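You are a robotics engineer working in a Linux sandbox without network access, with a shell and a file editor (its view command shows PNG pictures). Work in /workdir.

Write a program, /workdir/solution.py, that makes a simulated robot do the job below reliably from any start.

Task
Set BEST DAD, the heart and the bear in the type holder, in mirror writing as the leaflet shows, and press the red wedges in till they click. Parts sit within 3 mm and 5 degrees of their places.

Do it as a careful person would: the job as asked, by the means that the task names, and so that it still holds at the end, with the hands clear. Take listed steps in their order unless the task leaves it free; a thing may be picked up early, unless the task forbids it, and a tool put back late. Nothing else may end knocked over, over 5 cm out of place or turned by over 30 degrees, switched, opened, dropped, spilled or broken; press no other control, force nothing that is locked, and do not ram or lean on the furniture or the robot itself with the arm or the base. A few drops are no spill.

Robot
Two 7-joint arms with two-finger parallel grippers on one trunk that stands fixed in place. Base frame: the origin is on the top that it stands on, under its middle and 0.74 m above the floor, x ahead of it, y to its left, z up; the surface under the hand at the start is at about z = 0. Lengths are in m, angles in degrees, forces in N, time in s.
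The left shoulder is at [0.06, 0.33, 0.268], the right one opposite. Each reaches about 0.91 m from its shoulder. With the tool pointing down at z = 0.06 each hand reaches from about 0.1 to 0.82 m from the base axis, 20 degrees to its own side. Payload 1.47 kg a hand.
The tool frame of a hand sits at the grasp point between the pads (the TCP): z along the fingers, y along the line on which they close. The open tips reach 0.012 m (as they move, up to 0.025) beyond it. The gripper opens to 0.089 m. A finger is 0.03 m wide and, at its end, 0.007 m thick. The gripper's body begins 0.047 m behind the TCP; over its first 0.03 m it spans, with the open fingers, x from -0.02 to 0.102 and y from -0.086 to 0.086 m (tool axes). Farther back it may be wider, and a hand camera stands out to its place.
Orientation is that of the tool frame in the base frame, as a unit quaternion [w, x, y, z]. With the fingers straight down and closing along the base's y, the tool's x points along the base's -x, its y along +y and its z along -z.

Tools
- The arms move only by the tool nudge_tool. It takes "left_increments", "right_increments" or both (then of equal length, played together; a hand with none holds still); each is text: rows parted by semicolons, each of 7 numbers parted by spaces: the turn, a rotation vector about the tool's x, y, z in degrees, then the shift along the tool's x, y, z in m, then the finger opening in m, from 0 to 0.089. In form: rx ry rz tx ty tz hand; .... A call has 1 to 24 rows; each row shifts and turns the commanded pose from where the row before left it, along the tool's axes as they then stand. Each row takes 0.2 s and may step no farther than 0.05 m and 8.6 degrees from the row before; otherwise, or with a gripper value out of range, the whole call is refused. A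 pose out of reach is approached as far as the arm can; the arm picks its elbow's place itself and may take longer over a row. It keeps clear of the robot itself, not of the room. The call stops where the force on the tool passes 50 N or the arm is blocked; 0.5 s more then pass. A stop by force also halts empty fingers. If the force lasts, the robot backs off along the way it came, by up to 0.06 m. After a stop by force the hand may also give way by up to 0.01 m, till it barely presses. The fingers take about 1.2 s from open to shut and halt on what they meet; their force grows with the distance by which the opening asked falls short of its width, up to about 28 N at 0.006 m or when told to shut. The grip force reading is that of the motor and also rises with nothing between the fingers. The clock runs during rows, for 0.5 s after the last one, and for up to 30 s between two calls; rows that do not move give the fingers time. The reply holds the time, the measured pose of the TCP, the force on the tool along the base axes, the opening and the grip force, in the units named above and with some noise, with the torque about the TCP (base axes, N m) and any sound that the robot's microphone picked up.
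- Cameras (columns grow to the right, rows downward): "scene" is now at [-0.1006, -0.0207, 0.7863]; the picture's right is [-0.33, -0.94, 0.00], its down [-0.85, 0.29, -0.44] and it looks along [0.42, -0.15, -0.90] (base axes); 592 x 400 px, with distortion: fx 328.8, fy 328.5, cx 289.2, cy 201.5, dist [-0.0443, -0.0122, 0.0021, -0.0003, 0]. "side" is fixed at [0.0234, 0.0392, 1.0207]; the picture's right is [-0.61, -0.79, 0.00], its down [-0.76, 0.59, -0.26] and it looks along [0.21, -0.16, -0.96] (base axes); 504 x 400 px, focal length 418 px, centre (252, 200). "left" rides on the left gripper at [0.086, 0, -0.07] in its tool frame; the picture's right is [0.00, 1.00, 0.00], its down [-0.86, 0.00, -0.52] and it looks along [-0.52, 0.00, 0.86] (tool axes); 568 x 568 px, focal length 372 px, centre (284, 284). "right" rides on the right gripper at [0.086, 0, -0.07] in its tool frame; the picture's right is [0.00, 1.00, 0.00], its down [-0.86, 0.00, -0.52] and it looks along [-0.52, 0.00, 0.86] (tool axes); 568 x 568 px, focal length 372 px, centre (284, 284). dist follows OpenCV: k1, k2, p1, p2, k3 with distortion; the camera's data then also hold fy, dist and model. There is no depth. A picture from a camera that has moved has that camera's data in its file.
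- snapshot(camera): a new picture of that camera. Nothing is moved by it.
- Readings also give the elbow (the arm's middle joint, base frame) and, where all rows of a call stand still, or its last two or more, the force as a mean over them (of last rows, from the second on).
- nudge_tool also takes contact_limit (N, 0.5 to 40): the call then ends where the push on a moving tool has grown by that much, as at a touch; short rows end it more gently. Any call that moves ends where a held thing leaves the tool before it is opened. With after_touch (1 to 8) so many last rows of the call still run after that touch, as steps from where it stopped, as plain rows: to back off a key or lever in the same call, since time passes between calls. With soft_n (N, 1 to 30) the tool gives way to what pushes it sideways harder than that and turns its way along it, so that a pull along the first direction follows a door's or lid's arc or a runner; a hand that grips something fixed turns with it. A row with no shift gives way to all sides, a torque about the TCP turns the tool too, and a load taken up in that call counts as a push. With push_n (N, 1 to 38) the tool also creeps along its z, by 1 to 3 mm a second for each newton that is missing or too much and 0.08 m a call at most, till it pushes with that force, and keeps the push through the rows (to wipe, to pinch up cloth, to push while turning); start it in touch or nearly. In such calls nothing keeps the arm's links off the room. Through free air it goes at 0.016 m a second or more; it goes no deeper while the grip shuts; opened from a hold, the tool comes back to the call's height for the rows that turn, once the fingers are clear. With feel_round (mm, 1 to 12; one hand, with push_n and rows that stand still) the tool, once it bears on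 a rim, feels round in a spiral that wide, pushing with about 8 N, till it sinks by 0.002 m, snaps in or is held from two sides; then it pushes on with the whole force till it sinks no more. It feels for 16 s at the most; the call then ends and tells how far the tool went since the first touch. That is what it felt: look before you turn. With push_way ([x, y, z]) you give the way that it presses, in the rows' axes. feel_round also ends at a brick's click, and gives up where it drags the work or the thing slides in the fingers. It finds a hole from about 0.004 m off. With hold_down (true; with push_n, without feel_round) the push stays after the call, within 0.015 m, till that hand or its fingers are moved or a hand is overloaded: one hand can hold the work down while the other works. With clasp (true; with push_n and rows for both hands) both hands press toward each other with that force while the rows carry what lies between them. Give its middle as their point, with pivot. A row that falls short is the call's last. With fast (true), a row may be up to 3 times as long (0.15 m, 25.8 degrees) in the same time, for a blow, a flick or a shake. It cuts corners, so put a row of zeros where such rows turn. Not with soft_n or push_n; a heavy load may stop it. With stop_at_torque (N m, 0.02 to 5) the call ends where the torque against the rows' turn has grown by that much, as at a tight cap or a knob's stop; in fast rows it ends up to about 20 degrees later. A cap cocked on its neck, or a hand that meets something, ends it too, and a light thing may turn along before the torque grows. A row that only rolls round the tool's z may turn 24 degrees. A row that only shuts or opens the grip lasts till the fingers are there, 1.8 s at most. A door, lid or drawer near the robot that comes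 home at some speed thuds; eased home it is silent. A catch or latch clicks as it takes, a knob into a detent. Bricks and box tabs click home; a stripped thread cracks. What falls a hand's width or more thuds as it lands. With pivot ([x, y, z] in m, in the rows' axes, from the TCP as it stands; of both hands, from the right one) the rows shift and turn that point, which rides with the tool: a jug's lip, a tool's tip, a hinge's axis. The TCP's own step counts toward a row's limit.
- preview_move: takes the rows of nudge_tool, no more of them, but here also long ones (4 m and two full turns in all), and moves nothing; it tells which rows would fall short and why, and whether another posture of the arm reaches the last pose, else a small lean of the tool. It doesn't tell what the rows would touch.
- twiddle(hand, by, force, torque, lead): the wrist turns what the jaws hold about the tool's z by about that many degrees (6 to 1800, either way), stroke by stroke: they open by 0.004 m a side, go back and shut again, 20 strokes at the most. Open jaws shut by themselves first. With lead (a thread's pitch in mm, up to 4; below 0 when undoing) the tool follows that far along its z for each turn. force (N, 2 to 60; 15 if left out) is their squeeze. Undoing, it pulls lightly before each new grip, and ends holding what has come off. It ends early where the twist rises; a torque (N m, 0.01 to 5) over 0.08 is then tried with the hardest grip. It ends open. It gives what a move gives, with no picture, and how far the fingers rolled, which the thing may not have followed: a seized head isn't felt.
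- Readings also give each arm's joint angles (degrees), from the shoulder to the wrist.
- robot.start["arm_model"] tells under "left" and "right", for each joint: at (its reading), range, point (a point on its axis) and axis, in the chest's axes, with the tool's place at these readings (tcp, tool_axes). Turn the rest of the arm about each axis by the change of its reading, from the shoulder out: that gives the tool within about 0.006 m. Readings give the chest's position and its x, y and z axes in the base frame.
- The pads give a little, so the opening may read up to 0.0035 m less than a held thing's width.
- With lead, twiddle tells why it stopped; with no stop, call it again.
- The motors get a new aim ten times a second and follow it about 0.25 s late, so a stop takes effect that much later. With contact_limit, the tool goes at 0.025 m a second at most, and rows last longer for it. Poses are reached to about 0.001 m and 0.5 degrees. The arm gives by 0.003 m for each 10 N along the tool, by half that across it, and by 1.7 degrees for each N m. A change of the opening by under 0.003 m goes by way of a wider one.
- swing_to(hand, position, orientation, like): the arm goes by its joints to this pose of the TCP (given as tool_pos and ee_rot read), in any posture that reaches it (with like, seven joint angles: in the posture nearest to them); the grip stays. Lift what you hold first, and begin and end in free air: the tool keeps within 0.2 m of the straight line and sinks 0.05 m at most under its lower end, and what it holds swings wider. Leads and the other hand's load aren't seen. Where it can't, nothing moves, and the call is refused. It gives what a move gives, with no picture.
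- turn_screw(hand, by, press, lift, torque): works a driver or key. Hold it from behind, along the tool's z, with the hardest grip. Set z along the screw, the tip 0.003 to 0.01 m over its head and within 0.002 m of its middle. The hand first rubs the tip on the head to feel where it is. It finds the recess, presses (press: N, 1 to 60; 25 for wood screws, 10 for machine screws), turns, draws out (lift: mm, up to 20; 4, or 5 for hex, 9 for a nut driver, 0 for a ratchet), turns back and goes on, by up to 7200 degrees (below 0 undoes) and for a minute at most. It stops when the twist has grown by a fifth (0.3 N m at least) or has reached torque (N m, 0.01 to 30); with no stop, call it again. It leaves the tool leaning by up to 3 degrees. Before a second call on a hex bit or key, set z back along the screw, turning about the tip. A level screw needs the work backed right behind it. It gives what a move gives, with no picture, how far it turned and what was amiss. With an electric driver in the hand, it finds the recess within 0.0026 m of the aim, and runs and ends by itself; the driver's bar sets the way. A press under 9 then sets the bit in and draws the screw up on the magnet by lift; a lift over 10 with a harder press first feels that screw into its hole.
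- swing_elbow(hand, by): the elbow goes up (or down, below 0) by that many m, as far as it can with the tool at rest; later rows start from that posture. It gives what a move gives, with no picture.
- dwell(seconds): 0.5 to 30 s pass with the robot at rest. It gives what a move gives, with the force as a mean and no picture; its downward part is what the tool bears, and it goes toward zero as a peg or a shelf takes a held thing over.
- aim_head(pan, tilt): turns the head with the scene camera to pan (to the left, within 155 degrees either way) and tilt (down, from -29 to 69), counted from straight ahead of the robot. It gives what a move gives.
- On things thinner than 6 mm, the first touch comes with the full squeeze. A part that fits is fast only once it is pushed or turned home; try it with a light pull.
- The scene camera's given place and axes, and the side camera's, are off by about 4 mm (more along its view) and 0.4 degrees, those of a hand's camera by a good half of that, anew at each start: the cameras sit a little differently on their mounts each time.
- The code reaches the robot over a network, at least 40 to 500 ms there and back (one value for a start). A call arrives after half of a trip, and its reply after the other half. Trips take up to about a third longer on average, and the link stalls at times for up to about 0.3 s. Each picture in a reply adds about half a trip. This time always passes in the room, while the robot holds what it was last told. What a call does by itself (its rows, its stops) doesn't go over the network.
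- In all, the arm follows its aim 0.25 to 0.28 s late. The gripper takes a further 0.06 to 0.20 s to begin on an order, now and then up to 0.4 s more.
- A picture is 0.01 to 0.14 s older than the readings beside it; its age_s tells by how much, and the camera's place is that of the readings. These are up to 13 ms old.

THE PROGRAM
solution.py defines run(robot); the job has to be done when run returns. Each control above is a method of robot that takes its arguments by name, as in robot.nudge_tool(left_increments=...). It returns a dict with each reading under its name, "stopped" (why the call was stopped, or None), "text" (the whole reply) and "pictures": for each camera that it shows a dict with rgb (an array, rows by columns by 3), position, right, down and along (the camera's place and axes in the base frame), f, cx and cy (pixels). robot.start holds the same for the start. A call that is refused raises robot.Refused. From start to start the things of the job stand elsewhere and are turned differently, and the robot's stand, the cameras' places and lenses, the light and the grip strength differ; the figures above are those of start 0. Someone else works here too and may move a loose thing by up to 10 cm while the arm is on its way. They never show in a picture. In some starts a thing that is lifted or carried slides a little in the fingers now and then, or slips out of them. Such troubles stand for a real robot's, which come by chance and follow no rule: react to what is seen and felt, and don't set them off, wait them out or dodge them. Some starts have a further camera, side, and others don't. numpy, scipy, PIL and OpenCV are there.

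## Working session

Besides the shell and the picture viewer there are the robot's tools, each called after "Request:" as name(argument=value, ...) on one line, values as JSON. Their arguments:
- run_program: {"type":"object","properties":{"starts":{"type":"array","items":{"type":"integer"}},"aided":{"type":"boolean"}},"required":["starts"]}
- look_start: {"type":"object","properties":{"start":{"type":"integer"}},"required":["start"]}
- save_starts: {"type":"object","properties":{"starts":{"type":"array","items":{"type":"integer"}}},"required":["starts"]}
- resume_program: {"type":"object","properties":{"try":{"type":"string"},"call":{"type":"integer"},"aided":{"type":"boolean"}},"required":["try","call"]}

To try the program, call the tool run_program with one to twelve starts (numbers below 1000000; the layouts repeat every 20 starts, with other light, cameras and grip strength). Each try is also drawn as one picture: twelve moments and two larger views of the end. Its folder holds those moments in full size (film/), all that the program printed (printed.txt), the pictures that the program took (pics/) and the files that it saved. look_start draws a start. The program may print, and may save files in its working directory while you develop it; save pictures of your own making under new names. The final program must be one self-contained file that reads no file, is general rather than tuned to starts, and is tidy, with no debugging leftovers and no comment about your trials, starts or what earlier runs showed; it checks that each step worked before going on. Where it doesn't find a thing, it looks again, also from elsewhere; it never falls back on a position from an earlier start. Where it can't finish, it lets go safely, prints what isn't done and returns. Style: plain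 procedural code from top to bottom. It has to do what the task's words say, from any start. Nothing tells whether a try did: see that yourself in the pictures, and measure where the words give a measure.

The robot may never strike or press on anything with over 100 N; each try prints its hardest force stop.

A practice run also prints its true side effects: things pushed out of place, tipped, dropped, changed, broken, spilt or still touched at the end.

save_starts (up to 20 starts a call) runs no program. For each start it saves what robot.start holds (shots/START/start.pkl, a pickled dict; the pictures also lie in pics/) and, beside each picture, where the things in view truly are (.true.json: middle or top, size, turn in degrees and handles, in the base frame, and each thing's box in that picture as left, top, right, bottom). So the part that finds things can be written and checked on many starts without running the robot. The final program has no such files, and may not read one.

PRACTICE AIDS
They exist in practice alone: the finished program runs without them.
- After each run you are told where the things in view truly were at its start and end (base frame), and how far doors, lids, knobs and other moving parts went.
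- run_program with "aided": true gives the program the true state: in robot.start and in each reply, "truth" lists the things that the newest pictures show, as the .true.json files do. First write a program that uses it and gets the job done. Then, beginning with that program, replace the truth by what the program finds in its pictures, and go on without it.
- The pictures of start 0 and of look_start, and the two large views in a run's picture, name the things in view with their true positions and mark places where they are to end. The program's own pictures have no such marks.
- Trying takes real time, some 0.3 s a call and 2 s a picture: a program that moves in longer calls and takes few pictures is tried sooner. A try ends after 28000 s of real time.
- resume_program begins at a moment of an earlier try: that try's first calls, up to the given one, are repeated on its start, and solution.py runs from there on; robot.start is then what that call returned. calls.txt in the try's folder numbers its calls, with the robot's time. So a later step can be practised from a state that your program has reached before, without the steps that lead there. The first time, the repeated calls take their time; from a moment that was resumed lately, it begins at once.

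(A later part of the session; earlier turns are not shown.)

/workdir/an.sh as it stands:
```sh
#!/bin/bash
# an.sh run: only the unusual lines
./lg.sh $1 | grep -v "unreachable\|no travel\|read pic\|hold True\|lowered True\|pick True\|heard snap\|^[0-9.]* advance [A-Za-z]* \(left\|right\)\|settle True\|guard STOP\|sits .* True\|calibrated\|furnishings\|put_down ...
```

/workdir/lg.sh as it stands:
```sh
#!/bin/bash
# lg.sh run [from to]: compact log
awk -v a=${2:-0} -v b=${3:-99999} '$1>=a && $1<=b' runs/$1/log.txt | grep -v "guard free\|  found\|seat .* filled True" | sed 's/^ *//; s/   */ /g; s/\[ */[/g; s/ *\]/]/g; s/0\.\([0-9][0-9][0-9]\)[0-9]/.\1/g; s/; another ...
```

```bash
cd /workdir && cat src/g_job.py
```

```text
# ---------------------------------------------------------------- looking round

def working_hand_first(job):
    return sorted(job["hands"].values(), key=lambda hand: hand["parked"])


def survey_views(job, ahead):
    """Pictures of the whole table from both hands, high above it."""
    views = []
    for hand in working_hand_first(job):
        take_turn(job, hand)
        sign = SIDES[hand["side"]]
        for aside in sorted((0.4, 0.22, 0.04), reverse=hand["parked"]):
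            if fly(job, hand, tool_pose([ahead, aside * sign, CEILING], 90 * sign, 14)):
                views.append(look(job, hand))
    return views


def viewpoint(place, yaw, pitch, distance):
    return nudged(tool_pose(place, yaw, pitch), [0, 0, -distance, 0, 0, 0])


def can_look_from(job, hand, pose):
    return posture_fits(hand, pose) and clearance(job, pose, WIDE_OPEN, None) > 0.006


def holder_views(job, hand):
    take_turn(job, hand)
    views = []
    for yaw, pitch, distance in ((80, 0, 0.1), (160, 20, 0.13), (180, -10, 0.07), (255, 0, 0.1)):
        pose = viewpoint(job["holder"][:3, 3], yaw * SIDES[hand["side"]], pitch, distance)
        if can_look_from(job, hand, pose) and fly(job, hand, pose):
            views.append(look(job, hand))
    return views


def calibrate(job, hand):
    """Work out how the hand's camera sits on its mount from pictures of the holder taken from several sides."""
    for _ in range(3):
        views = holder_views(job, hand)
        mount = find_holder(job, views, job["holder"], HOLDER_SLACK, MOUNT_SLACK) if len(views) >= 3 else None
        if mount is not None:
            hand["mount"] = mount
            return views
        park(job, hand)
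    raise RuntimeError(f"the {hand['side']} camera doesn't show the holder clearly")


def first_survey(job):
    """Find the holder on its board, each camera by itself as they don't agree yet; else look from farther out."""
    for ahead in (0.29, 0.36, 0.43):
        views = survey_views(job, ahead)
        if views:
            find_furnishings(job, views)
        for side in SIDES:
            own = [view for view in views if view["side"] == side]
            if own and find_holder(job, own, job["board"], SURVEY_SLACK) is not None:
                return views
        job["leaflet"] = None
    raise RuntimeError("the type holder can't be found")


def get_bearings(job):
    views = first_survey(job)
    close_views = [view for hand in working_hand_first(job) for view in calibrate(job, hand)]
    for view in views + close_views:
        view["camera"] = nudged(view["told"], job["hands"][view["side"]]["mount"])
    find_furnishings(job, views)
    find_parts(job, views + close_views)


def sits_in_seat(job, views, seat):
    """Whether the views show the right part, the right way round, down in its seat."""
    kind, model = seat["kind"], face_only(FINE_MODELS[seat["kind"]])
    goal = nudged(job["holder"] @ seat["pose"], [-0.0005, 0, 0, 0, 0, 0])
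    pose, _ = fit_pose(views, model, goal, [0.001, 0.001, 0.00005, 0.002, 0.002, 0.02], reaches=LONG_REACHES[4:])
    distance, angle = difference(pose, goal)
    return distance < 0.0016 and angle < 4 and match_score(views, model, pose)[1] > (0.35 if kind == "wedge" else 0.45)


def look_over_holder(job):
    """Views of the holder from all round, each corrected by the little that makes them agree on where it stands."""
    views = holder_views(job, working_hand_first(job)[0])
    if len(views) < 2:
        raise RuntimeError("the holder can't be looked over")
    refit_holder(job, views, [], LONG_REACHES)
    for view in views:
        seen, _ = fit_pose([without(view, seated_parts(job))], HOLDER_MODEL, job["holder"],
                           [0.001, 0.001, 0.001, 0.002, 0.002, 0.004], reaches=LONG_REACHES[4:])
        view["camera"] = job["holder"] @ inverse(seen) @ view["camera"]
    return views


def review_seats(job):
    """Check the seats anew. A row that isn't locked counts up to its first part that is out of place."""
    views = look_over_holder(job)
    locked, broken = {seat["row"] for seat in job["seats"] if seat["clicked"]}, set()
    for seat in job["seats"]:
        if seat["row"] not in locked:
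            seat["filled"] = seat["used"] and seat["row"] not in broken and sits_in_seat(job, views, seat)
        if not seat["filled"]:
            broken.add(seat["row"])
    job["reviewed"] = True
    return views


def look_again(job):
    job["surveys"] += 1
    close_views = review_seats(job)
    find_parts(job, survey_views(job, 0.29 + 0.04 * (job["surveys"] % 3)) + close_views)


def forget(job, part):
    job["parts"] = [other for other in job["parts"] if other is not part]


def is_known(job, part):
    return any(other is part for other in job["parts"])


def read_closely(job, views, part, others):
    place = part["pose"][:3, 3]
    reading = read_part(job, views, place, 0.009, 0.001, 24)
    if askew(part):
        reading = better(reading, best_reading(views, [(0.0, part["kind"], True, part["pose"])], 1))
    if not clear(reading):
        reading = better(reading, read_part(job, views, place, 0.024, 0.002, 24))
    if not clear(reading) and len(views) > 1:
        reading = better(reading, read_askew(job, views, place, others))
    return reading


def inspect(job, hand, part, yaw):
    """Read the part from close by, from more sides till the reading is clear; tells whether the hand got there."""
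    views, yaws, reading = [], [], None
    while len(views) < 4:
        face = part["pose"][:3, 2]

        def awkward(option):
            towards = -np.array([np.cos(np.radians(option[0])), np.sin(np.radians(option[0])), 0])
            novelty = min([90] + [abs(wrapped(option[0] - seen)) for seen in yaws])
            return 0.2 * abs(wrapped(option[0] - yaw)) - novelty - 60 * towards @ face + option[3]

        styles = [(0 if face_up(part) else -15, 0.065, 0), (15, 0.08, 50), (-25, 0.08, 60), (35, 0.08, 100),
                  (15, 0.14, 120)]
        for option in sorted([(yaw + step, *style) for step in range(0, 360, 30) for style in styles], key=awkward):
            pose = viewpoint(part["pose"][:3, 3], *option[:3])
            if can_look_from(job, hand, pose) and fly(job, hand, pose):
                break
        else:
            break
        yaw = option[0]
        yaws.append(yaw)
        others = [other for other in job["parts"] if other is not part and clear(other)] + seated_parts(job)
        views.append(without(look(job, hand), others))
        reading = read_closely(job, views, part, others)
        if clear(reading):
            confirmed = face_up(reading) and difference(reading["pose"], part["pose"])[0] < 0.004
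            part.update(reading)
            if reading["lead"] > 12 and (confirmed or len(views) > 1):
                break
        elif len(views) > 2 and (reading is None or reading["share"] < 0.4):
            break
    if views and (reading is None or reading["share"] < 0.4):
        forget(job, part)
    elif views:
        part.update(reading, inspected=True)
    return bool(views)


# ---------------------------------------------------------------- handling a part

def holding(job, hand):
    return job["reply"][hand["side"] + "_width"] > hand["width"] + 0.003


def let_go(job, hand, width):
    set_opening(job, hand, width)
    hand["load"] = None
    lift(job, hand)


def approach(job, hand, pose, gap, tolerance):
    """From above the pose, come down to that far over it and line up there."""
    return (move(job, hand, [shifted(pose, [0, 0, gap])], pace=0.005, rest=2, contact_limit=5)
            and settle(job, hand, tolerance))


def pick(job, hand, part, grip):
    """From over the grip, go down, squeeze with full force and lift."""
    if not settle(job, hand, 0.0007):
        return False
    set_opening(job, hand, grip["width"])
    if not approach(job, hand, grip["tool"], 0.0, 0.0008):
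        job["failures"].append(grip["tool"])
        lift(job, hand)
        return False
    hand["load"] = {**grip["load"], "pose": in_hand(job, hand, grip["tool"] @ grip["load"]["pose"])}
    set_opening(job, hand, grip["load"]["least"] - 0.007)
    if not holding(job, hand) or job["reply"][hand["side"] + "_width"] > grip["load"]["span"] + 0.0035:
        job["failures"].append(grip["tool"])
        let_go(job, hand, grip["width"])
        return False
    forget(job, part)
    if lift(job, hand) and holding(job, hand):
        return True
    empty_hand(job, hand)
    return False


def in_hand(job, hand, pose):
    """How a part at this pose comes to sit in the fingers, which draw it to their middle."""
    held = inverse(make_pose(measured_pose(job, hand)[:3, 3], hand["aim"][:3, :3])) @ pose
    return shifted(held, [0, -held[1, 3], 0])


def put_down(job, hand, tool):
    """Carry the load to above the tool pose, lower it till it touches and let go; gives the part as it then lies."""
    load = hand["load"]
    if not (travel(job, hand, tool, hand["width"]) and settle(job, hand, 0.001) and holding(job, hand)):
        return None
    if approach(job, hand, tool, 0.005, 0.002):
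        move(job, hand, [shifted(tool, [0, 0, -0.006])], pace=0.0015, contact_limit=4)
    part = {"kind": load["kind"], "pose": hand["aim"] @ load["pose"], "share": 0.0, "lead": 0.0, "inspected": False}
    let_go(job, hand, load["span"] + 0.01)
    job["parts"].append(part)
    return part


def empty_hand(job, hand):
    """Put whatever the hand still holds down on a free spot; tells whether it is known where the load went."""
    load = hand["load"]
    if holding(job, hand):
        lift(job, hand)
    part = {"kind": load["kind"], "pose": hand["aim"] @ load["pose"]}
    grip = {"tool": hand["aim"], "load": load, "width": load["span"] + 0.01, "pitch_after": tool_angles(hand["aim"])[1]}
    for tool in landings(job, hand, part, grip):
        if not holding(job, hand):
            break
        if put_down(job, hand, tool):
            return True
    if holding(job, hand):
        move(job, hand, [shifted(hand["aim"], [0, 0, -TRAVEL_HEIGHT - 0.005])], pace=0.002, contact_limit=3)
    set_opening(job, hand, load["span"] + 0.01)
    hand["load"] = None
    move(job, hand, [shifted(hand["aim"], [0, 0, 0.05])], pace=0.02)
    return False


def refit_holder(job, views, parts, reaches=LONG_REACHES[3:]):
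    """The holder has a little play on the board: find it anew in close views, round the given parts."""
    views = [without(view, seated_parts(job) + parts) for view in views]
    slack = [0.002, 0.002, 0.0001, 0.0005, 0.0005, 0.015]
    holder, _ = fit_pose(views, HOLDER_MODEL, job["holder"], slack, reaches=reaches)
    found = match_score(views, HOLDER_MODEL, holder)[1] > 0.5
    if found:
        job["holder"] = levelled(holder, HOLDER_TOP)
    return found


def slid_pose(view, kind, expected):
    """Where the view shows a held part, supposing that it may have slid and swung between the fingers."""
    axes = view["tool"][:3, :3]
    guesses = np.array([make_pose(expected[:3, 3] + [0, 0, drop], axes @ turn("y", swing) @ axes.T @ expected[:3, :3])
                        for drop in np.arange(-0.008, 0.0041, 0.002) for swing in range(-30, 31, 5)])
    (scores, poses), = slide_models([view], [(COARSE_MODELS[kind], guesses)], expected[:3, 3], 0.008, 0.001)
    fits = [fit_pose([view], FINE_MODELS[kind], pose, [0.002, 0.001, 0.002, 0.01, 0.06, 0.01], axes)[0]
            for pose in [expected, *poses[np.argsort(-scores)[:5]]]]
    return max(fits, key=lambda pose: match_score([view], FINE_MODELS[kind], pose)[0])


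def measure_hold(job, hand):
    """Find from one picture how the part sits in the fingers and where the holder is; False if the part has slid."""
    view, load = look(job, hand), hand["load"]
    model, expected = FINE_MODELS[load["kind"]], view["tool"] @ load["pose"]
    firm, _ = fit_pose([view], model, expected, [0.001, 0.0005, 0.00003, 0.001, 0.001, 0.005], expected[:3, :3])
    slid = slid_pose(view, load["kind"], expected)
    (firm_score, firm_share), (slid_score, slid_share) = (match_score([view], model, pose) for pose in (firm, slid))
    distance, angle = difference(firm, slid)
    unmoved = (firm_share > 0.38 and difference(firm, expected)[0] < 0.0018
               and (distance < 0.006 and angle < 4 or firm_score > 0.85 * slid_score))
    if unmoved or slid_share > 0.42:
        hand["load"] = {**load, "pose": inverse(view["tool"]) @ (firm if unmoved else slid)}
    return unmoved and refit_holder(job, [view], [{"kind": load["kind"], "pose": firm}])


def height_in_seat(job, hand, seat):
    return (measured_pose(job, hand) @ hand["load"]["pose"])[2, 3] - (job["holder"] @ seat["pose"])[2, 3]


def lower_into_seat(job, hand, seat):
    """Bring the load down well clear of its neighbour, then over its slot and down to the floor.

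    Where it meets the rim, measure again, and at last feel for the slot.
    """
    clicks = job["clicks"]
    for attempt in range(4):
        if not (travel(job, hand, entry_pose(job, seat, hand["load"]), hand["width"]) and holding(job, hand)):
            return False
        if not measure_hold(job, hand) or seat_clearance(job, seat, hand["load"], None) < -0.0005:
            return False
        entry = entry_pose(job, seat, hand["load"])
        beside = shifted(entry, job["holder"][:3, 0] * (seat["gap"] - WIDEST_GAP))
        move(job, hand, [raised(job, beside, outer_points(hand["width"], hand["load"]))], rest=2)
        if (settle(job, hand, 0.001) and approach(job, hand, beside, SLOT_DEPTH + 0.002, 0.001)
                and approach(job, hand, entry, SLOT_DEPTH + 0.002, 0.0004)):
            move(job, hand, [shifted(entry, [0, 0, -0.003])], pace=0.0015, contact_limit=5)
        if attempt >= 2 and 0.005 < height_in_seat(job, hand, seat) < SLOT_DEPTH + 0.003 and holding(job, hand):
            move(job, hand, [], rest=3, push_n=8, feel_round=2)
        if not holding(job, hand):
            return False
        if height_in_seat(job, hand, seat) < 0.005 or job["clicks"] > clicks:
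            return True
        if height_in_seat(job, hand, seat) > SLOT_DEPTH + 0.005:
            break
        lift(job, hand)
    job["failures"].append(entry_pose(job, seat, hand["load"]))
    return False


def press_wedge(job, hand, seat):
    """Press on the wedge with the shut finger tips, turned across the row, till it clicks."""
    clicks = job["clicks"]
    top = transform(job["holder"] @ seat["pose"], [-0.002, 0, SIZES["wedge"][2] / 2])
    for yaw in (90, -90):
        tool = viewpoint(top, heading(job["holder"]) + yaw, 0, tip_reach(0.0))
        if job["clicks"] == clicks and posture_fits(hand, tool) and fly(job, hand, tool, 0.0):
            set_opening(job, hand, 0.0)
            move(job, hand, [shifted(tool, [0, 0, -0.003])], pace=0.002, contact_limit=4)
            if job["clicks"] == clicks:
                move(job, hand, [], rest=10, push_n=25)
            lift(job, hand)
    return job["clicks"] > clicks


def check_seat(job, hand, seat):
    """Whether a look from above, or else from the other side, shows the part in its seat."""
    yaw = tool_angles(hand["aim"])[0]
    for side in (yaw, 180, yaw + 180):
        pose = viewpoint((job["holder"] @ seat["pose"])[:3, 3], side, 15, 0.08)
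        if can_look_from(job, hand, pose) and fly(job, hand, pose):
            view = look(job, hand)
            refit_holder(job, [view], [])
            if sits_in_seat(job, [view], seat):
                return True
    return False


def set_in(job, hand, seat):
    """Set the held part into its seat and push it up against its neighbour; tells whether all went as foreseen."""
    clicks = job["clicks"]
    if not lower_into_seat(job, hand, seat):
        empty_hand(job, hand)
        return False
    if seat["kind"] != "wedge":
        move(job, hand, [shifted(hand["aim"], [0, 0, 0.001])], pace=0.002)
        push = job["holder"][:3, 0] * (seat["gap"] + 0.0012)
        move(job, hand, [shifted(hand["aim"], push)], pace=0.001, contact_limit=8)
        job["reviewed"] = False
    let_go(job, hand, hand["load"]["span"] + 0.007)
    seat["used"] = seat["filled"] = True
    if seat["kind"] == "wedge":
        seat["clicked"] = job["clicks"] > clicks or press_wedge(job, hand, seat)
    return seat["clicked"] or check_seat(job, hand, seat)


# ---------------------------------------------------------------- the job

MOST_EFFORT = 90  # steps without a further seat filled; a look round counts as two


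def likeliest_part(job, kind):
    """The loose part most likely to be of this kind: one that is read as such, else one that can't be read yet."""
    def doubt(part):
        if face_up(part):
            return (0 if part["kind"] == kind else 4 + part["lead"] / 100) - part["share"]
        return (1 if part["kind"] == kind else 4) - part["share"]

    options = [part for part in job["parts"] if (part["kind"] == "wedge") == (kind == "wedge")
               and (part["kind"] == kind or not face_up(part) or not part["inspected"] and part["lead"] < 25)]
    return min(options, key=doubt, default=None)


def hands_for(job, part, seat=None):
    """The hands in the order of how well the part lies for them; the one at work is kept if it will do."""
    def cost(hand):
        ready = seat is not None and would_serve(job, hand, part, part["pose"], seat)
        return abs(np.linalg.norm(part["pose"][:2, 3] - hand["shoulder"]) - 0.42) + 0.06 * hand["parked"] - ready

    return sorted(job["hands"].values(), key=cost)


def shift_part(job, hand, part, plan):
    grip, tool = plan
    return pick(job, hand, part, grip) and (put_down(job, hand, tool) is not None or empty_hand(job, hand))


def clear_away(job, hand, part):
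    """Look at the part and take it to a free spot; gives None if this hand can't do that."""
    take_turn(job, hand)
    if not inspect(job, hand, part, tool_angles(hand["aim"])[0]):
        return None
    if not is_known(job, part):
        return True
    in_holder = is_stray(job, part)
    plan = plan_shift(job, hand, part, False)
    return shift_part(job, hand, part, plan) and not in_holder if plan else None


def advance(job, hand, part, seat):
    """Take the part one step on: into its seat, onto its foot or to a better place.

    Gives True if that went as foreseen, False if things have to be looked over, and None if this hand can't do it.
    """
    take_turn(job, hand)
    guess = next(setting_grips(job, hand, part, seat), None) if face_up(part) and part["kind"] == seat["kind"] else None
    if not inspect(job, hand, part, tool_angles(guess["tool"] if guess else hand["aim"])[0]):
        return None
    if not is_known(job, part):
        return False
    if face_up(part) and part["kind"] != seat["kind"] or (part["kind"] == "wedge") != (seat["kind"] == "wedge"):
        return True
    if face_up(part):
        for grip in islice(setting_grips(job, hand, part, seat), 8):
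            if line_up(job, hand, grip, [entry_pose(job, seat, grip["load"])]) is not None:
                return pick(job, hand, part, grip) and set_in(job, hand, seat)
    plan = not face_up(part) and room_to_turn(job, part) and plan_shift(job, hand, part, True)
    if not plan:
        job["failures"].append(part["pose"])
        plan = plan_shift(job, hand, part, False, seat)
    return shift_part(job, hand, part, plan) if plan else None


def with_either_hand(job, part, action, *seat):
    results = (action(job, hand, part, *seat) for hand in hands_for(job, part, *seat) if is_known(job, part))
    return next((result for result in results if result is not None), None)


def is_stray(job, part):
    """Whether a loose part lies on the holder or against it."""
    half = SIZES[part["kind"]] / 2
    return near_holder(job, transform(part["pose"], box_points(-half, half, 0.012)), 0.007)


def next_step(job, seat):
    """Clear the holder of strays, from the top and the left; then take the seat's part on, or make room round it."""
    strays = [part for part in job["parts"] if is_stray(job, part)]
    strays.sort(key=lambda part: transform(inverse(job["holder"]), part["pose"][:3, 3]) @ [0.05, 0, -1])
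    part = strays[0] if strays else likeliest_part(job, seat["kind"])
    if part is None:
        return False
    result = with_either_hand(job, part, clear_away) if strays else with_either_hand(job, part, advance, seat)
    for other in sorted(job["parts"], key=lambda other: difference(other["pose"], part["pose"])[0]):
        if result is None and other is not part and difference(other["pose"], part["pose"])[0] < 0.08:
            result = with_either_hand(job, other, clear_away)
    if result is None:
        job["failures"].clear()
    return bool(result)


def fill_seats(job):
    """Fill seat after seat; look everything over after each mishap, and the rows once more before they are locked."""
    most_filled = effort = 0
    while seat := next((seat for seat in job["seats"] if not seat["filled"]), None):
        filled = len(seated_parts(job))
        effort = 0 if filled > most_filled else effort + 1
        most_filled = max(filled, most_filled)
        if effort > MOST_EFFORT:
            raise RuntimeError(f"the {seat['kind']} couldn't be set")
        if seat["kind"] == "wedge" and not job["reviewed"]:
            review_seats(job)
            went_well = len(seated_parts(job)) == filled
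        else:
            went_well = next_step(job, seat)
        if not went_well:
            effort += 2
            look_again(job)


def check_result(job):
    views = look_over_holder(job)
    for seat in job["seats"]:
        seat["filled"] = sits_in_seat(job, views, seat)


def run(robot):
    job = {"robot": robot, "reply": robot.start, "clicks": 0, "surveys": 0, "reviewed": False, "leaflet": None,
           "parts": [], "failures": [], "seats": list_seats(), "hands": {}}
    for side, sign in SIDES.items():
        hand = {"side": side, "shoulder": SHOULDER * [1, sign], "mount": np.zeros(6), "width": WIDE_OPEN,
                "load": None, "parked": False}
        job["hands"][side] = {**hand, "aim": measured_pose(job, hand)}
    try:
        for hand in job["hands"].values():
            unwind(job, hand, 90 * SIDES[hand["side"]])
        get_bearings(job)
        fill_seats(job)
        check_result(job)
    except Exception as trouble:
        print("Stopped:", trouble)
    try:
        for hand in job["hands"].values():
            if hand["load"]:
                empty_hand(job, hand)
            park(job, hand)
    except Exception as trouble:
        print("The hands aren't parked:", trouble)
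    undone = [seat["kind"] + (" not clicked" if seat["filled"] else " not set") for seat in job["seats"]
              if not seat["filled"] or seat["kind"] == "wedge" and not seat["clicked"]]
    print("Not done: " + ", ".join(undone) if undone else "All parts are set and the three wedges have clicked.")
```

Request:
run_program(starts=[105,124,90,91,92,93,95,97])

```text
start 105: the program ran to its end; ended at 1080 s after 673 calls; force stops 0; side effects: none; picture: runs/028_start105/film.png
truly, at the start (base frame, m): wood type letter middle [0.458, -0.006, 0.011], turned 81.0 degrees; wood type letter middle [0.249, -0.089, 0.02], turned 28.0 degrees; wood type letter middle [0.217, 0.155, 0.02], turned 153.0 degrees; wood type letter middle [0.423, 0.178, 0.02], turned 139.0 degrees; wood type letter middle [0.157, 0.149, 0.011], turned -15.0 degrees; wood type letter middle [0.12, 0.2, 0.011], turned -124.0 degrees; wood type letter middle [0.386, -0.183, 0.02], turned -161.0 degrees; heart block middle [0.242, -0.287, 0.011], turned -124.0 degrees; bear block middle [0.405, 0.071, 0.02], turned -31.0 degrees; locking wedge middle [0.257, 0.17, 0.019], turned -21.0 degrees; locking wedge middle [0.445, -0.129, 0.009], turned -42.0 degrees; locking wedge middle [0.298, 0.326, 0.01], turned -128.0 degrees; type leaflet middle [0.583, -0.044, 0.133], turned -87.0 degrees; type holder middle [0.32, 0.0, 0.017], turned -90.0 degrees; setting board middle [0.32, 0.0, 0.008], turned -90.0 degrees; blue t-shirt middle [0.417, -0.529, 0.032], its own corners (two of the hem, then the upper outer ends) [[0.496, -0.524, 0.001], [0.424, -0.533, 0.001], [0.368, -0.431, 0.001], [0.472, -0.606, 0.001]], the middle of its top edge [0.333, -0.507, 0.005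], 21% lying open
truly, at the end (base frame, m): wood type letter middle [0.34, -0.076, 0.025], turned -90.0 degrees; wood type letter middle [0.341, -0.059, 0.025], turned -90.0 degrees; wood type letter middle [0.341, -0.044, 0.025], turned -90.0 degrees; wood type letter middle [0.34, -0.028, 0.025], turned -90.0 degrees; wood type letter middle [0.298, -0.036, 0.025], turned -90.0 degrees; wood type letter middle [0.298, -0.056, 0.025], turned -90.0 degrees; wood type letter middle [0.299, -0.076, 0.025], turned -90.0 degrees; heart block middle [0.298, -0.016, 0.025], turned -90.0 degrees; bear block middle [0.319, 0.045, 0.025], turned -90.0 degrees; locking wedge middle [0.341, -0.009, 0.024], turned 90.0 degrees; locking wedge middle [0.32, 0.075, 0.024], turned -90.0 degrees; locking wedge middle [0.299, 0.004, 0.024], turned 90.0 degrees; blue t-shirt middle [0.417, -0.529, 0.032], its own corners (two of the hem, then the upper outer ends) [[0.496, -0.524, 0.001], [0.424, -0.533, 0.001], [0.368, -0.431, 0.001], [0.472, -0.606, 0.001]], the middle of its top edge [0.333, -0.507, 0.005], 21% lying open; guest towel middle [0.447, 0.549, 0.023], its own corners [[0.572, 0.578, 0.001], [0.459, 0.591, 0.004], [0.301, 0.606, 0.003], [0.434, 0.507, 0.017]], 18% lying open
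All parts are set and the three wedges have clicked.

start 124: the program ran to its end; ended at 1080 s after 661 calls; force stops 0; side effects: none; picture: runs/028_start124/film.png
truly, at the start (base frame, m): wood type letter middle [0.113, -0.123, 0.011], turned -28.0 degrees; wood type letter middle [0.217, 0.092, 0.02], turned -127.0 degrees; wood type letter middle [0.376, -0.255, 0.011], turned 99.0 degrees; wood type letter middle [0.164, -0.087, 0.011], turned 45.0 degrees; wood type letter middle [0.269, 0.217, 0.02], turned -41.0 degrees; wood type letter middle [0.167, 0.166, 0.011], turned 122.0 degrees; wood type letter middle [0.043, -0.176, 0.011], turned 102.0 degrees; heart block middle [0.235, -0.304, 0.011], turned 30.0 degrees; bear block middle [0.16, -0.024, 0.011], turned 23.0 degrees; locking wedge middle [0.159, 0.108, 0.01], turned 10.0 degrees; locking wedge middle [0.253, -0.183, 0.019], turned -176.0 degrees; locking wedge middle [0.22, -0.048, 0.019], turned -39.0 degrees; type leaflet middle [0.558, 0.02, 0.133], turned -94.0 degrees; blue t-shirt middle [0.417, -0.529, 0.032], its own corners (two of the hem, then the upper outer ends) [[0.496, -0.524, 0.001], [0.424, -0.533, 0.001], [0.368, -0.431, 0.001], [0.472, -0.606, 0.001]], the middle of its top edge [0.333, -0.507, 0.005], 21% lying open; type holder middle [0.32, 0.0, 0.017], turned -90.0 degrees; setting board middle [0.32, 0.0, 0.008], turned -90.0 degrees
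truly, at the end (base frame, m): wood type letter middle [0.341, -0.076, 0.025], turned -90.0 degrees; wood type letter middle [0.341, -0.059, 0.025], turned -90.0 degrees; wood type letter middle [0.341, -0.043, 0.025], turned -90.0 degrees; wood type letter middle [0.341, -0.027, 0.025], turned -90.0 degrees; wood type letter middle [0.299, -0.035, 0.025], turned -90.0 degrees; wood type letter middle [0.3, -0.055, 0.025], turned -90.0 degrees; wood type letter middle [0.299, -0.075, 0.025], turned -90.0 degrees; heart block middle [0.299, -0.016, 0.025], turned -90.0 degrees; bear block middle [0.32, 0.045, 0.025], turned -90.0 degrees; locking wedge middle [0.299, 0.005, 0.024], turned 90.0 degrees; locking wedge middle [0.32, 0.075, 0.024], turned 90.0 degrees; locking wedge middle [0.341, -0.008, 0.024], turned -90.0 degrees; blue t-shirt middle [0.417, -0.529, 0.032], its own corners (two of the hem, then the upper outer ends) [[0.496, -0.524, 0.001], [0.424, -0.533, 0.001], [0.368, -0.431, 0.001], [0.472, -0.606, 0.001]], the middle of its top edge [0.333, -0.507, 0.005], 21% lying open; guest towel middle [0.447, 0.549, 0.023], its own corners [[0.572, 0.578, 0.001], [0.459, 0.591, 0.004], [0.301, 0.606, 0.003], [0.434, 0.507, 0.017]], 18% lying open
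All parts are set and the three wedges have clicked.

start 90: the program ran to its end; ended at 1290 s after 755 calls; force stops 0; side effects: none; picture: runs/028_start90/film.png
truly, at the start (base frame, m): wood type letter middle [0.374, 0.16, 0.02], turned 43.0 degrees; wood type letter middle [0.12, 0.173, 0.011], turned 58.0 degrees; wood type letter middle [0.116, -0.066, 0.011], turned -100.0 degrees; wood type letter middle [0.172, 0.201, 0.02], turned 21.0 degrees; wood type letter middle [0.242, 0.395, 0.011], turned 65.0 degrees; wood type letter middle [0.198, 0.422, 0.011], turned 34.0 degrees; wood type letter middle [0.205, -0.217, 0.011], turned 161.0 degrees; heart block middle [0.175, 0.156, 0.02], turned -164.0 degrees; bear block middle [0.29, -0.093, 0.02], turned -116.0 degrees; locking wedge middle [0.363, 0.063, 0.019], turned 62.0 degrees; locking wedge middle [0.258, -0.196, 0.01], turned 65.0 degrees; locking wedge middle [0.218, 0.363, 0.009], turned 103.0 degrees; type leaflet middle [0.536, 0.04, 0.133], turned -88.0 degrees; type holder middle [0.27, 0.1, 0.017], turned -90.0 degrees; setting board middle [0.27, 0.1, 0.008], turned -90.0 degrees; guest towel middle [0.397, 0.649, 0.023], its own corners [[0.522, 0.678, 0.001], [0.409, 0.69, 0.004], [0.251, 0.706, 0.003], [0.384, 0.606, 0.017]], 18% lying open
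truly, at the end (base frame, m): wood type letter middle [0.291, 0.024, 0.025], turned -90.0 degrees; wood type letter middle [0.291, 0.041, 0.025], turned -90.0 degrees; wood type letter middle [0.291, 0.056, 0.025], turned -90.0 degrees; wood type letter middle [0.291, 0.072, 0.025], turned -90.0 degrees; wood type letter middle [0.249, 0.064, 0.025], turned -90.0 degrees; wood type letter middle [0.249, 0.044, 0.025], turned -90.0 degrees; wood type letter middle [0.249, 0.024, 0.025], turned -90.0 degrees; heart block middle [0.249, 0.084, 0.025], turned -90.0 degrees; bear block middle [0.27, 0.145, 0.025], turned -90.0 degrees; locking wedge middle [0.249, 0.104, 0.024], turned -90.0 degrees; locking wedge middle [0.291, 0.091, 0.024], turned -90.0 degrees; locking wedge middle [0.27, 0.174, 0.024], turned -90.0 degrees; blue t-shirt middle [0.367, -0.429, 0.032], its own corners (two of the hem, then the upper outer ends) [[0.446, -0.425, 0.001], [0.374, -0.433, 0.001], [0.318, -0.331, 0.001], [0.422, -0.506, 0.001]], the middle of its top edge [0.283, -0.407, 0.005], 21% lying open; guest towel middle [0.397, 0.649, 0.023], its own corners [[0.522, 0.678, 0.001], [0.409, 0.69, 0.004], [0.251, 0.706, 0.003], [0.384, 0.606, 0.017]], 18% lying open; light switch rocker middle [0.684, 0.55, 0.453], turned to 7.0 degrees (shut -7.0, open 7.0)
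truly, parts that move: light switch rocker turns from -7 (shut) to 7 (open) degrees: 7 at the start, 7 to 7 on the way, 7 at the end
All parts are set and the three wedges have clicked.

start 91: the program ran to its end; ended at 1057 s after 617 calls; force stops 0; side effects: none; picture: runs/028_start91/film.png
truly, at the start (base frame, m): wood type letter middle [0.23, -0.004, 0.02], turned 140.0 degrees; wood type letter middle [0.165, 0.113, 0.011], turned -28.0 degrees; wood type letter middle [0.232, 0.051, 0.02], turned -18.0 degrees; wood type letter middle [0.45, 0.026, 0.009], turned -167.0 degrees; wood type letter middle [0.135, 0.197, 0.011], turned 107.0 degrees; wood type letter middle [0.16, 0.013, 0.011], turned 70.0 degrees; wood type letter middle [0.17, 0.058, 0.011], turned -169.0 degrees; heart block middle [0.407, -0.046, 0.02], turned 27.0 degrees; bear block middle [0.397, -0.337, 0.011], turned -136.0 degrees; locking wedge middle [0.414, 0.292, 0.01], turned 159.0 degrees; locking wedge middle [0.33, -0.258, 0.01], turned 178.0 degrees; locking wedge middle [0.423, 0.165, 0.019], turned 26.0 degrees; type leaflet middle [0.586, 0.01, 0.133], turned -91.0 degrees; type holder middle [0.32, 0.0, 0.017], turned -90.0 degrees; setting board middle [0.32, 0.0, 0.008], turned -90.0 degrees; guest towel middle [0.447, 0.549, 0.023], its own corners [[0.572, 0.578, 0.001], [0.459, 0.591, 0.004], [0.301, 0.606, 0.003], [0.434, 0.507, 0.017]], 18% lying open
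truly, at the end (base frame, m): wood type letter middle [0.341, -0.076, 0.025], turned -90.0 degrees; wood type letter middle [0.341, -0.059, 0.025], turned -90.0 degrees; wood type letter middle [0.341, -0.044, 0.025], turned -90.0 degrees; wood type letter middle [0.341, -0.028, 0.025], turned -90.0 degrees; wood type letter middle [0.299, -0.036, 0.025], turned -90.0 degrees; wood type letter middle [0.299, -0.056, 0.025], turned -90.0 degrees; wood type letter middle [0.299, -0.076, 0.025], turned -90.0 degrees; heart block middle [0.299, -0.016, 0.025], turned -90.0 degrees; bear block middle [0.32, 0.045, 0.025], turned -90.0 degrees; locking wedge middle [0.32, 0.074, 0.024], turned 90.0 degrees; locking wedge middle [0.299, 0.004, 0.024], turned 90.0 degrees; locking wedge middle [0.341, -0.009, 0.024], turned -89.0 degrees; blue t-shirt middle [0.417, -0.529, 0.032], its own corners (two of the hem, then the upper outer ends) [[0.496, -0.524, 0.001], [0.424, -0.533, 0.001], [0.368, -0.431, 0.001], [0.472, -0.606, 0.001]], the middle of its top edge [0.333, -0.507, 0.005], 21% lying open; guest towel middle [0.447, 0.549, 0.023], its own corners [[0.572, 0.578, 0.001], [0.459, 0.591, 0.004], [0.301, 0.606, 0.003], [0.434, 0.507, 0.017]], 18% lying open
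All parts are set and the three wedges have clicked.

start 92: the program ran to its end; ended at 1372 s after 890 calls; force stops 0; side effects: none; picture: runs/028_start92/film.png
truly, at the start (base frame, m): wood type letter middle [0.058, -0.057, 0.011], turned -47.0 degrees; wood type letter middle [0.14, 0.11, 0.02], turned -148.0 degrees; wood type letter middle [0.289, -0.269, 0.02], turned 31.0 degrees; wood type letter middle [0.294, -0.139, 0.02], turned 174.0 degrees; wood type letter middle [0.081, -0.156, 0.011], turned -108.0 degrees; wood type letter middle [0.128, -0.076, 0.02], turned 78.0 degrees; wood type letter middle [0.419, -0.328, 0.011], turned 123.0 degrees; heart block middle [0.317, -0.211, 0.02], turned -119.0 degrees; bear block middle [0.308, -0.028, 0.02], turned -112.0 degrees; locking wedge middle [0.06, 0.099, 0.01], turned 23.0 degrees; locking wedge middle [0.19, -0.284, 0.019], turned 9.0 degrees; locking wedge middle [0.195, 0.174, 0.019], turned -25.0 degrees; type leaflet middle [0.472, -0.05, 0.133], turned -91.0 degrees; blue t-shirt middle [0.317, -0.579, 0.032], its own corners (two of the hem, then the upper outer ends) [[0.396, -0.575, 0.001], [0.324, -0.583, 0.001], [0.268, -0.481, 0.001], [0.372, -0.656, 0.001]], the middle of its top edge [0.233, -0.557, 0.005], 21% lying open; type holder middle [0.22, -0.05, 0.017], turned -90.0 degrees; setting board middle [0.22, -0.05, 0.008], turned -90.0 degrees
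truly, at the end (base frame, m): wood type letter middle [0.241, -0.126, 0.025], turned -90.0 degrees; wood type letter middle [0.241, -0.109, 0.025], turned -90.0 degrees; wood type letter middle [0.241, -0.094, 0.025], turned -90.0 degrees; wood type letter middle [0.241, -0.078, 0.025], turned -90.0 degrees; wood type letter middle [0.199, -0.086, 0.025], turned -90.0 degrees; wood type letter middle [0.199, -0.106, 0.025], turned -90.0 degrees; wood type letter middle [0.199, -0.126, 0.025], turned -90.0 degrees; heart block middle [0.2, -0.066, 0.025], turned -90.0 degrees; bear block middle [0.22, -0.005, 0.025], turned -90.0 degrees; locking wedge middle [0.241, -0.059, 0.024], turned 90.0 degrees; locking wedge middle [0.199, -0.046, 0.024], turned 89.0 degrees; locking wedge middle [0.22, 0.024, 0.024], turned -90.0 degrees; blue t-shirt middle [0.317, -0.579, 0.032], its own corners (two of the hem, then the upper outer ends) [[0.396, -0.575, 0.001], [0.324, -0.583, 0.001], [0.268, -0.481, 0.001], [0.372, -0.656, 0.001]], the middle of its top edge [0.233, -0.557, 0.005], 21% lying open; guest towel middle [0.347, 0.499, 0.023], its own corners [[0.472, 0.528, 0.001], [0.359, 0.54, 0.004], [0.201, 0.556, 0.003], [0.334, 0.456, 0.017]], 18% lying open
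All parts are set and the three wedges have clicked.

start 93: the program ran to its end; ended at 1184 s after 751 calls; force stops 0; side effects: none; picture: runs/028_start93/film.png
truly, at the start (base frame, m): wood type letter middle [0.128, -0.11, 0.011], turned -37.0 degrees; wood type letter middle [0.317, 0.184, 0.02], turned 22.0 degrees; wood type letter middle [0.159, -0.022, 0.011], turned -78.0 degrees; wood type letter middle [0.193, 0.008, 0.009], turned 45.0 degrees; wood type letter middle [0.391, -0.024, 0.02], turned -4.0 degrees; wood type letter middle [0.161, 0.112, 0.011], turned -72.0 degrees; wood type letter middle [0.418, -0.289, 0.011], turned -39.0 degrees; heart block middle [0.394, -0.158, 0.02], turned 129.0 degrees; bear block middle [0.137, -0.188, 0.011], turned -110.0 degrees; locking wedge middle [0.454, 0.072, 0.01], turned -162.0 degrees; locking wedge middle [0.402, 0.063, 0.019], turned 107.0 degrees; locking wedge middle [0.334, 0.261, 0.01], turned 98.0 degrees; type holder middle [0.32, 0.0, 0.017], turned -90.0 degrees; type leaflet middle [0.601, 0.008, 0.133], turned -88.0 degrees; setting board middle [0.32, 0.0, 0.008], turned -90.0 degrees
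truly, at the end (base frame, m): wood type letter middle [0.341, -0.076, 0.025], turned -90.0 degrees; wood type letter middle [0.341, -0.059, 0.025], turned -90.0 degrees; wood type letter middle [0.341, -0.043, 0.025], turned -90.0 degrees; wood type letter middle [0.341, -0.027, 0.025], turned -90.0 degrees; wood type letter middle [0.299, -0.075, 0.025], turned -90.0 degrees; wood type letter middle [0.299, -0.055, 0.025], turned -90.0 degrees; wood type letter middle [0.299, -0.035, 0.025], turned -90.0 degrees; heart block middle [0.299, -0.016, 0.025], turned -90.0 degrees; bear block middle [0.32, 0.045, 0.025], turned -90.0 degrees; locking wedge middle [0.299, 0.005, 0.024], turned -90.0 degrees; locking wedge middle [0.341, -0.008, 0.024], turned 90.0 degrees; locking wedge middle [0.32, 0.075, 0.024], turned 90.0 degrees; blue t-shirt middle [0.417, -0.529, 0.032], its own corners (two of the hem, then the upper outer ends) [[0.496, -0.524, 0.001], [0.424, -0.533, 0.001], [0.368, -0.431, 0.001], [0.472, -0.606, 0.001]], the middle of its top edge [0.333, -0.507, 0.005], 21% lying open; guest towel middle [0.447, 0.549, 0.023], its own corners [[0.572, 0.578, 0.001], [0.459, 0.591, 0.004], [0.301, 0.606, 0.003], [0.434, 0.507, 0.017]], 18% lying open
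All parts are set and the three wedges have clicked.

start 95: the program ran to its end; ended at 1271 s after 751 calls; force stops 0; side effects: none; picture: runs/028_start95/film.png
truly, at the start (base frame, m): wood type letter middle [0.181, -0.134, 0.011], turned 139.0 degrees; wood type letter middle [0.239, -0.002, 0.02], turned 55.0 degrees; wood type letter middle [0.217, 0.22, 0.02], turned 61.0 degrees; wood type letter middle [0.184, 0.177, 0.009], turned -101.0 degrees; wood type letter middle [0.285, 0.279, 0.02], turned 14.0 degrees; wood type letter middle [0.143, -0.023, 0.011], turned -171.0 degrees; wood type letter middle [0.217, -0.216, 0.011], turned 25.0 degrees; heart block middle [0.417, 0.093, 0.02], turned 148.0 degrees; bear block middle [0.357, -0.084, 0.02], turned 173.0 degrees; locking wedge middle [0.155, 0.206, 0.01], turned -172.0 degrees; locking wedge middle [0.266, -0.121, 0.019], turned -127.0 degrees; locking wedge middle [0.197, 0.318, 0.009], turned -41.0 degrees; type holder middle [0.32, 0.1, 0.017], turned -90.0 degrees; type leaflet middle [0.573, 0.019, 0.133], turned -93.0 degrees; setting board middle [0.32, 0.1, 0.008], turned -90.0 degrees
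truly, at the end (base frame, m): wood type letter middle [0.34, 0.024, 0.025], turned -90.0 degrees; wood type letter middle [0.341, 0.041, 0.025], turned -90.0 degrees; wood type letter middle [0.341, 0.056, 0.025], turned -90.0 degrees; wood type letter middle [0.341, 0.072, 0.025], turned -90.0 degrees; wood type letter middle [0.299, 0.024, 0.025], turned -90.0 degrees; wood type letter middle [0.299, 0.044, 0.025], turned -90.0 degrees; wood type letter middle [0.298, 0.064, 0.025], turned -90.0 degrees; heart block middle [0.299, 0.084, 0.025], turned -90.0 degrees; bear block middle [0.319, 0.145, 0.025], turned -90.0 degrees; locking wedge middle [0.341, 0.091, 0.024], turned 90.0 degrees; locking wedge middle [0.299, 0.104, 0.024], turned 90.0 degrees; locking wedge middle [0.32, 0.175, 0.024], turned -90.0 degrees; blue t-shirt middle [0.417, -0.429, 0.032], its own corners (two of the hem, then the upper outer ends) [[0.496, -0.424, 0.001], [0.424, -0.433, 0.001], [0.368, -0.331, 0.001], [0.472, -0.506, 0.001]], the middle of its top edge [0.333, -0.407, 0.005], 21% lying open; guest towel middle [0.447, 0.649, 0.023], its own corners [[0.572, 0.678, 0.001], [0.459, 0.691, 0.004], [0.301, 0.706, 0.003], [0.434, 0.607, 0.017]], 18% lying open
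All parts are set and the three wedges have clicked.

start 97: the program ran to its end; ended at 1223 s after 880 calls; force stops 0; side effects: none; picture: runs/028_start97/film.png
truly, at the start (base frame, m): wood type letter middle [0.189, -0.092, 0.02], turned 26.0 degrees; wood type letter middle [0.166, 0.14, 0.02], turned 134.0 degrees; wood type letter middle [0.346, 0.102, 0.02], turned 64.0 degrees; wood type letter middle [0.41, 0.323, 0.011], turned 166.0 degrees; wood type letter middle [0.36, -0.001, 0.02], turned 66.0 degrees; wood type letter middle [0.093, -0.084, 0.011], turned -128.0 degrees; heart block middle [0.281, 0.204, 0.02], turned -89.0 degrees; bear block middle [0.158, 0.044, 0.019], turned 99.0 degrees; locking wedge middle [0.12, 0.104, 0.01], turned 169.0 degrees; locking wedge middle [0.366, 0.04, 0.019], turned 30.0 degrees; locking wedge middle [0.406, 0.079, 0.011], turned 79.0 degrees; type leaflet middle [0.538, 0.106, 0.133], turned -91.0 degrees; type holder middle [0.27, 0.05, 0.017], turned -90.0 degrees; guest towel middle [0.397, 0.599, 0.023], its own corners [[0.522, 0.628, 0.001], [0.409, 0.641, 0.004], [0.251, 0.656, 0.003], [0.384, 0.557, 0.017]], 18% lying open; setting board middle [0.27, 0.05, 0.008], turned -90.0 degrees
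truly, at the end (base frame, m): wood type letter middle [0.291, -0.026, 0.025], turned -90.0 degrees; wood type letter middle [0.29, -0.009, 0.025], turned -90.0 degrees; wood type letter middle [0.29, 0.006, 0.025], turned -90.0 degrees; wood type letter middle [0.291, 0.022, 0.025], turned -90.0 degrees; wood type letter middle [0.249, 0.014, 0.025], turned -90.0 degrees; wood type letter middle [0.249, -0.006, 0.025], turned -90.0 degrees; wood type letter middle [0.249, -0.026, 0.025], turned -90.0 degrees; heart block middle [0.249, 0.034, 0.025], turned -90.0 degrees; bear block middle [0.27, 0.095, 0.025], turned -90.0 degrees; locking wedge middle [0.291, 0.041, 0.024], turned 91.0 degrees; locking wedge middle [0.249, 0.054, 0.024], turned 90.0 degrees; locking wedge middle [0.27, 0.125, 0.024], turned -89.0 degrees; blue t-shirt middle [0.367, -0.479, 0.032], its own corners (two of the hem, then the upper outer ends) [[0.446, -0.474, 0.001], [0.374, -0.483, 0.001], [0.318, -0.381, 0.001], [0.422, -0.556, 0.001]], the middle of its top edge [0.283, -0.457, 0.005], 21% lying open; guest towel middle [0.397, 0.599, 0.023], its own corners [[0.522, 0.628, 0.001], [0.409, 0.641, 0.004], [0.251, 0.656, 0.003], [0.384, 0.557, 0.017]], 18% lying open
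All parts are set and the three wedges have clicked.
```

```bash
cd /workdir && cp -r src bak/src_028 && for s in 105 124 90 91 92 93 95 97; do echo "=== $s"; ./an.sh 028_start$s | grep -v "  found" | cut -c1-170 | head -40; done
```

```text
=== 105
795.8 review 4 BESTDADhb... [.319 -0.]
1079.8 end calls 451 previews 156 pics 66 cpu 69 {'fit_pose': 9, 'read_part': 44, 'find_parts': 30, 'grips': 5, 'advance': 29, 'set_in': 4}
=== 124
389.7 advance -> None
389.7 # unwind
431.0 askew pic 30 2 [0.043 -0.176 0.011] S +x47 (.060 -.161 .017) yaw -76.2 sc -20 sh 0.07 lead -20
446.7 askew pic 31 3 [0.043 -0.176 0.011] T -x45 (.050 -.163 .033) yaw 112.8 sc -38 sh 0.06 lead -38
446.7 advance -> False
446.7 # look_again
477.1 review 4 BEST........ [3.197e-01 2.000e-04]
872.0 review 4 BESTDADhb... [.319 0.]
1080.1 end calls 442 previews 148 pics 71 cpu 89 {'fit_pose': 13, 'read_part': 59, 'find_parts': 50, 'grips': 4, 'set_in': 4, 'advance': 28, 'read_ask
=== 90
0.0 # unwind
6.8 # unwind
355.3 !! stopped in row 7 (left hand): the held thing left the tool; the commanded pose is now the measured one
355.3 ! nudge_tool left heard None | stopped stopped in row 7 (left hand): the held thing left the tool; the commanded pose is now the measured one | 
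355.3 put_down (.223 -.054 .047 | 171 0 -0) None
355.3 # empty_hand
358.7 advance -> False
358.7 # look_again
376.2 review 4 BE.......... [.269 .099]
514.8 !! stopped in row 1 (left hand): the held thing left the tool; the commanded pose is now the measured one
514.8 ! nudge_tool left heard None | stopped stopped in row 1 (left hand): the held thing left the tool; the commanded pose is now the measured one | 
514.8 lowered False height 33.5
514.8 # empty_hand
518.2 seat S filled False clicked False
518.2 advance -> False
518.2 # look_again
534.3 review 4 BE.......... [.269 .099]
1061.7 review 4 BESTDADhb... [.269 .099]
1289.5 end calls 484 previews 184 pics 87 cpu 106 {'find_route': 4, 'travel': 4, 'fit_pose': 13, 'read_part': 73, 'find_parts': 64, 'grips': 6, 'set_i
=== 91
840.4 review 4 BESTDADhb... [3.197e-01 -2.000e-04]
1056.9 end calls 420 previews 135 pics 62 cpu 61 {'fit_pose': 9, 'read_part': 39, 'find_parts': 27, 'grips': 5, 'set_in': 3, 'advance': 24}
=== 92
569.8 hold False pic 35 [-1.6 -0.3 0.][0.1 -3.2 -0.] free [-1.6 -0.3 0.][0.1 -3.2 -0.] holder [0. 0.] -89.93 sh [0.75 0.73 0.69]
569.8 lowered False height 31.6
569.8 # empty_hand
585.0 seat D filled False clicked False
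585.0 advance -> False
585.0 # look_again
603.4 review 4 BESTDA...... [.219 -.050]
828.0 review 4 BESTDADhb... [.220 -.050]
916.6 hold False pic 64 [0.2 -0.4 0.8][-0.1 -0.4 -0.] free [0.2 -0.4 0.8][-0.1 -0.4 -0.] holder [0. 0.] -89.78 sh [0.41 0.69 0.77]
916.6 lowered False height 34.7
916.6 # empty_hand
931.1 seat wedge filled False clicked False
931.1 advance -> False
931.1 # look_again
949.7 review 4 BESTDADhbw.. [.220 -.050]
1039.7 hold False pic 76 [0.3 -0.4 0.8][0.1 0.3 -0.] free [0.3 -0.4 0.8][0.1 0.3 -0.] holder [0. 0.] -89.88 sh [0.37 0.7 0.82]
1039.7 lowered False height 34.7
1039.7 # empty_hand
1053.8 seat wedge filled False clicked False
1053.8 advance -> False
1053.8 # look_again
1073.0 review 4 BESTDADhbw.. [0.22 -.050]
1162.0 hold False pic 88 [0.2 -0.5 0.6][-0.3 0.2 0.1] free [0.2 -0.5 0.6][-0.3 0.2 0.1] holder [0. 0.] -89.90 sh [0.36 0.74 0.81]
1162.0 lowered False height 34.7
1162.0 # empty_hand
1175.0 seat wedge filled False clicked False
1175.0 advance -> False
1175.0 # look_again
1194.3 review 4 BESTDADhbw.. [0.22 -.050]
1371.8 end calls 576 previews 208 pics 106 cpu 121 {'fit_pose': 13, 'read_part': 86, 'find_parts': 86, 'grips': 5, 'lower_into_seat': 4, 'set_in': 5, 
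=== 93
200.1 !! stopped in row 10 (left hand): the held thing left the tool; the commanded pose is now the measured one
200.1 ! nudge_tool left heard None | stopped stopped in row 10 (left hand): the held thing left the tool; the commanded pose is now the measured one |
200.1 lowered False height 32.4
200.1 # empty_hand
203.3 seat E filled False clicked False
203.3 advance -> False
203.3 # look_again
228.1 review 4 B........... [0.32 -0.]
267.1 clear_away right E +z0 (.321 .016 .036) yaw -162.8 sc 195 sh 0.71 lead 83
324.5 clear -> False
324.5 # look_again
343.1 review 4 B........... [.320 .000]
618.8 askew pic 51 2 [0.362 0.178 0.02] None
629.0 askew pic 52 3 [0.362 0.178 0.02] None
629.0 advance -> False
629.0 # look_again
657.4 review 4 BES......... [.320 0.]
1011.0 review 4 BESTDADhb... [3.202e-01 2.000e-04]
1183.6 end calls 476 previews 180 pics 95 cpu 154 {'fit_pose': 16, 'read_part': 119, 'find_parts': 114, 'grips': 6, 'set_in': 4, 'advance': 26, 'look_
=== 95
887.3 review 4 BESTDADhb... [.319 .099]
1221.7 # press_wedge
1271.1 end calls 523 previews 156 pics 72 cpu 79 {'fit_pose': 11, 'read_part': 46, 'find_parts': 25, 'grips': 4, 'lower_into_seat': 3, 'set_in': 4, 'a
=== 97
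435.3 ! nudge_tool left heard None | stopped stopped in row 4 (left hand): the arm was blocked (arm near the robot's body); the commanded pose is now 
460.1 advance -> None
469.9 advance -> None
469.9 # look_again
494.7 review 4 BESTD....... [.269 .050]
569.0 ! nudge_tool left heard None | stopped stopped in row 4 (left hand): the arm was blocked (arm near the robot's body); the commanded pose is now 
593.7 advance -> None
603.5 advance -> None
603.5 # look_again
628.1 review 4 BESTD....... [.269 .050]
701.0 ! nudge_tool left heard None | stopped stopped in row 4 (left hand): the arm was blocked (arm near the robot's body); the commanded pose is now 
976.3 review 4 BESTDADhb... [.269 0.05]
1222.7 end calls 525 previews 235 pics 84 cpu 101 {'find_route': 3, 'travel': 4, 'fit_pose': 12, 'read_part': 65, 'find_parts': 59, 'grips': 8, 'set_i
```

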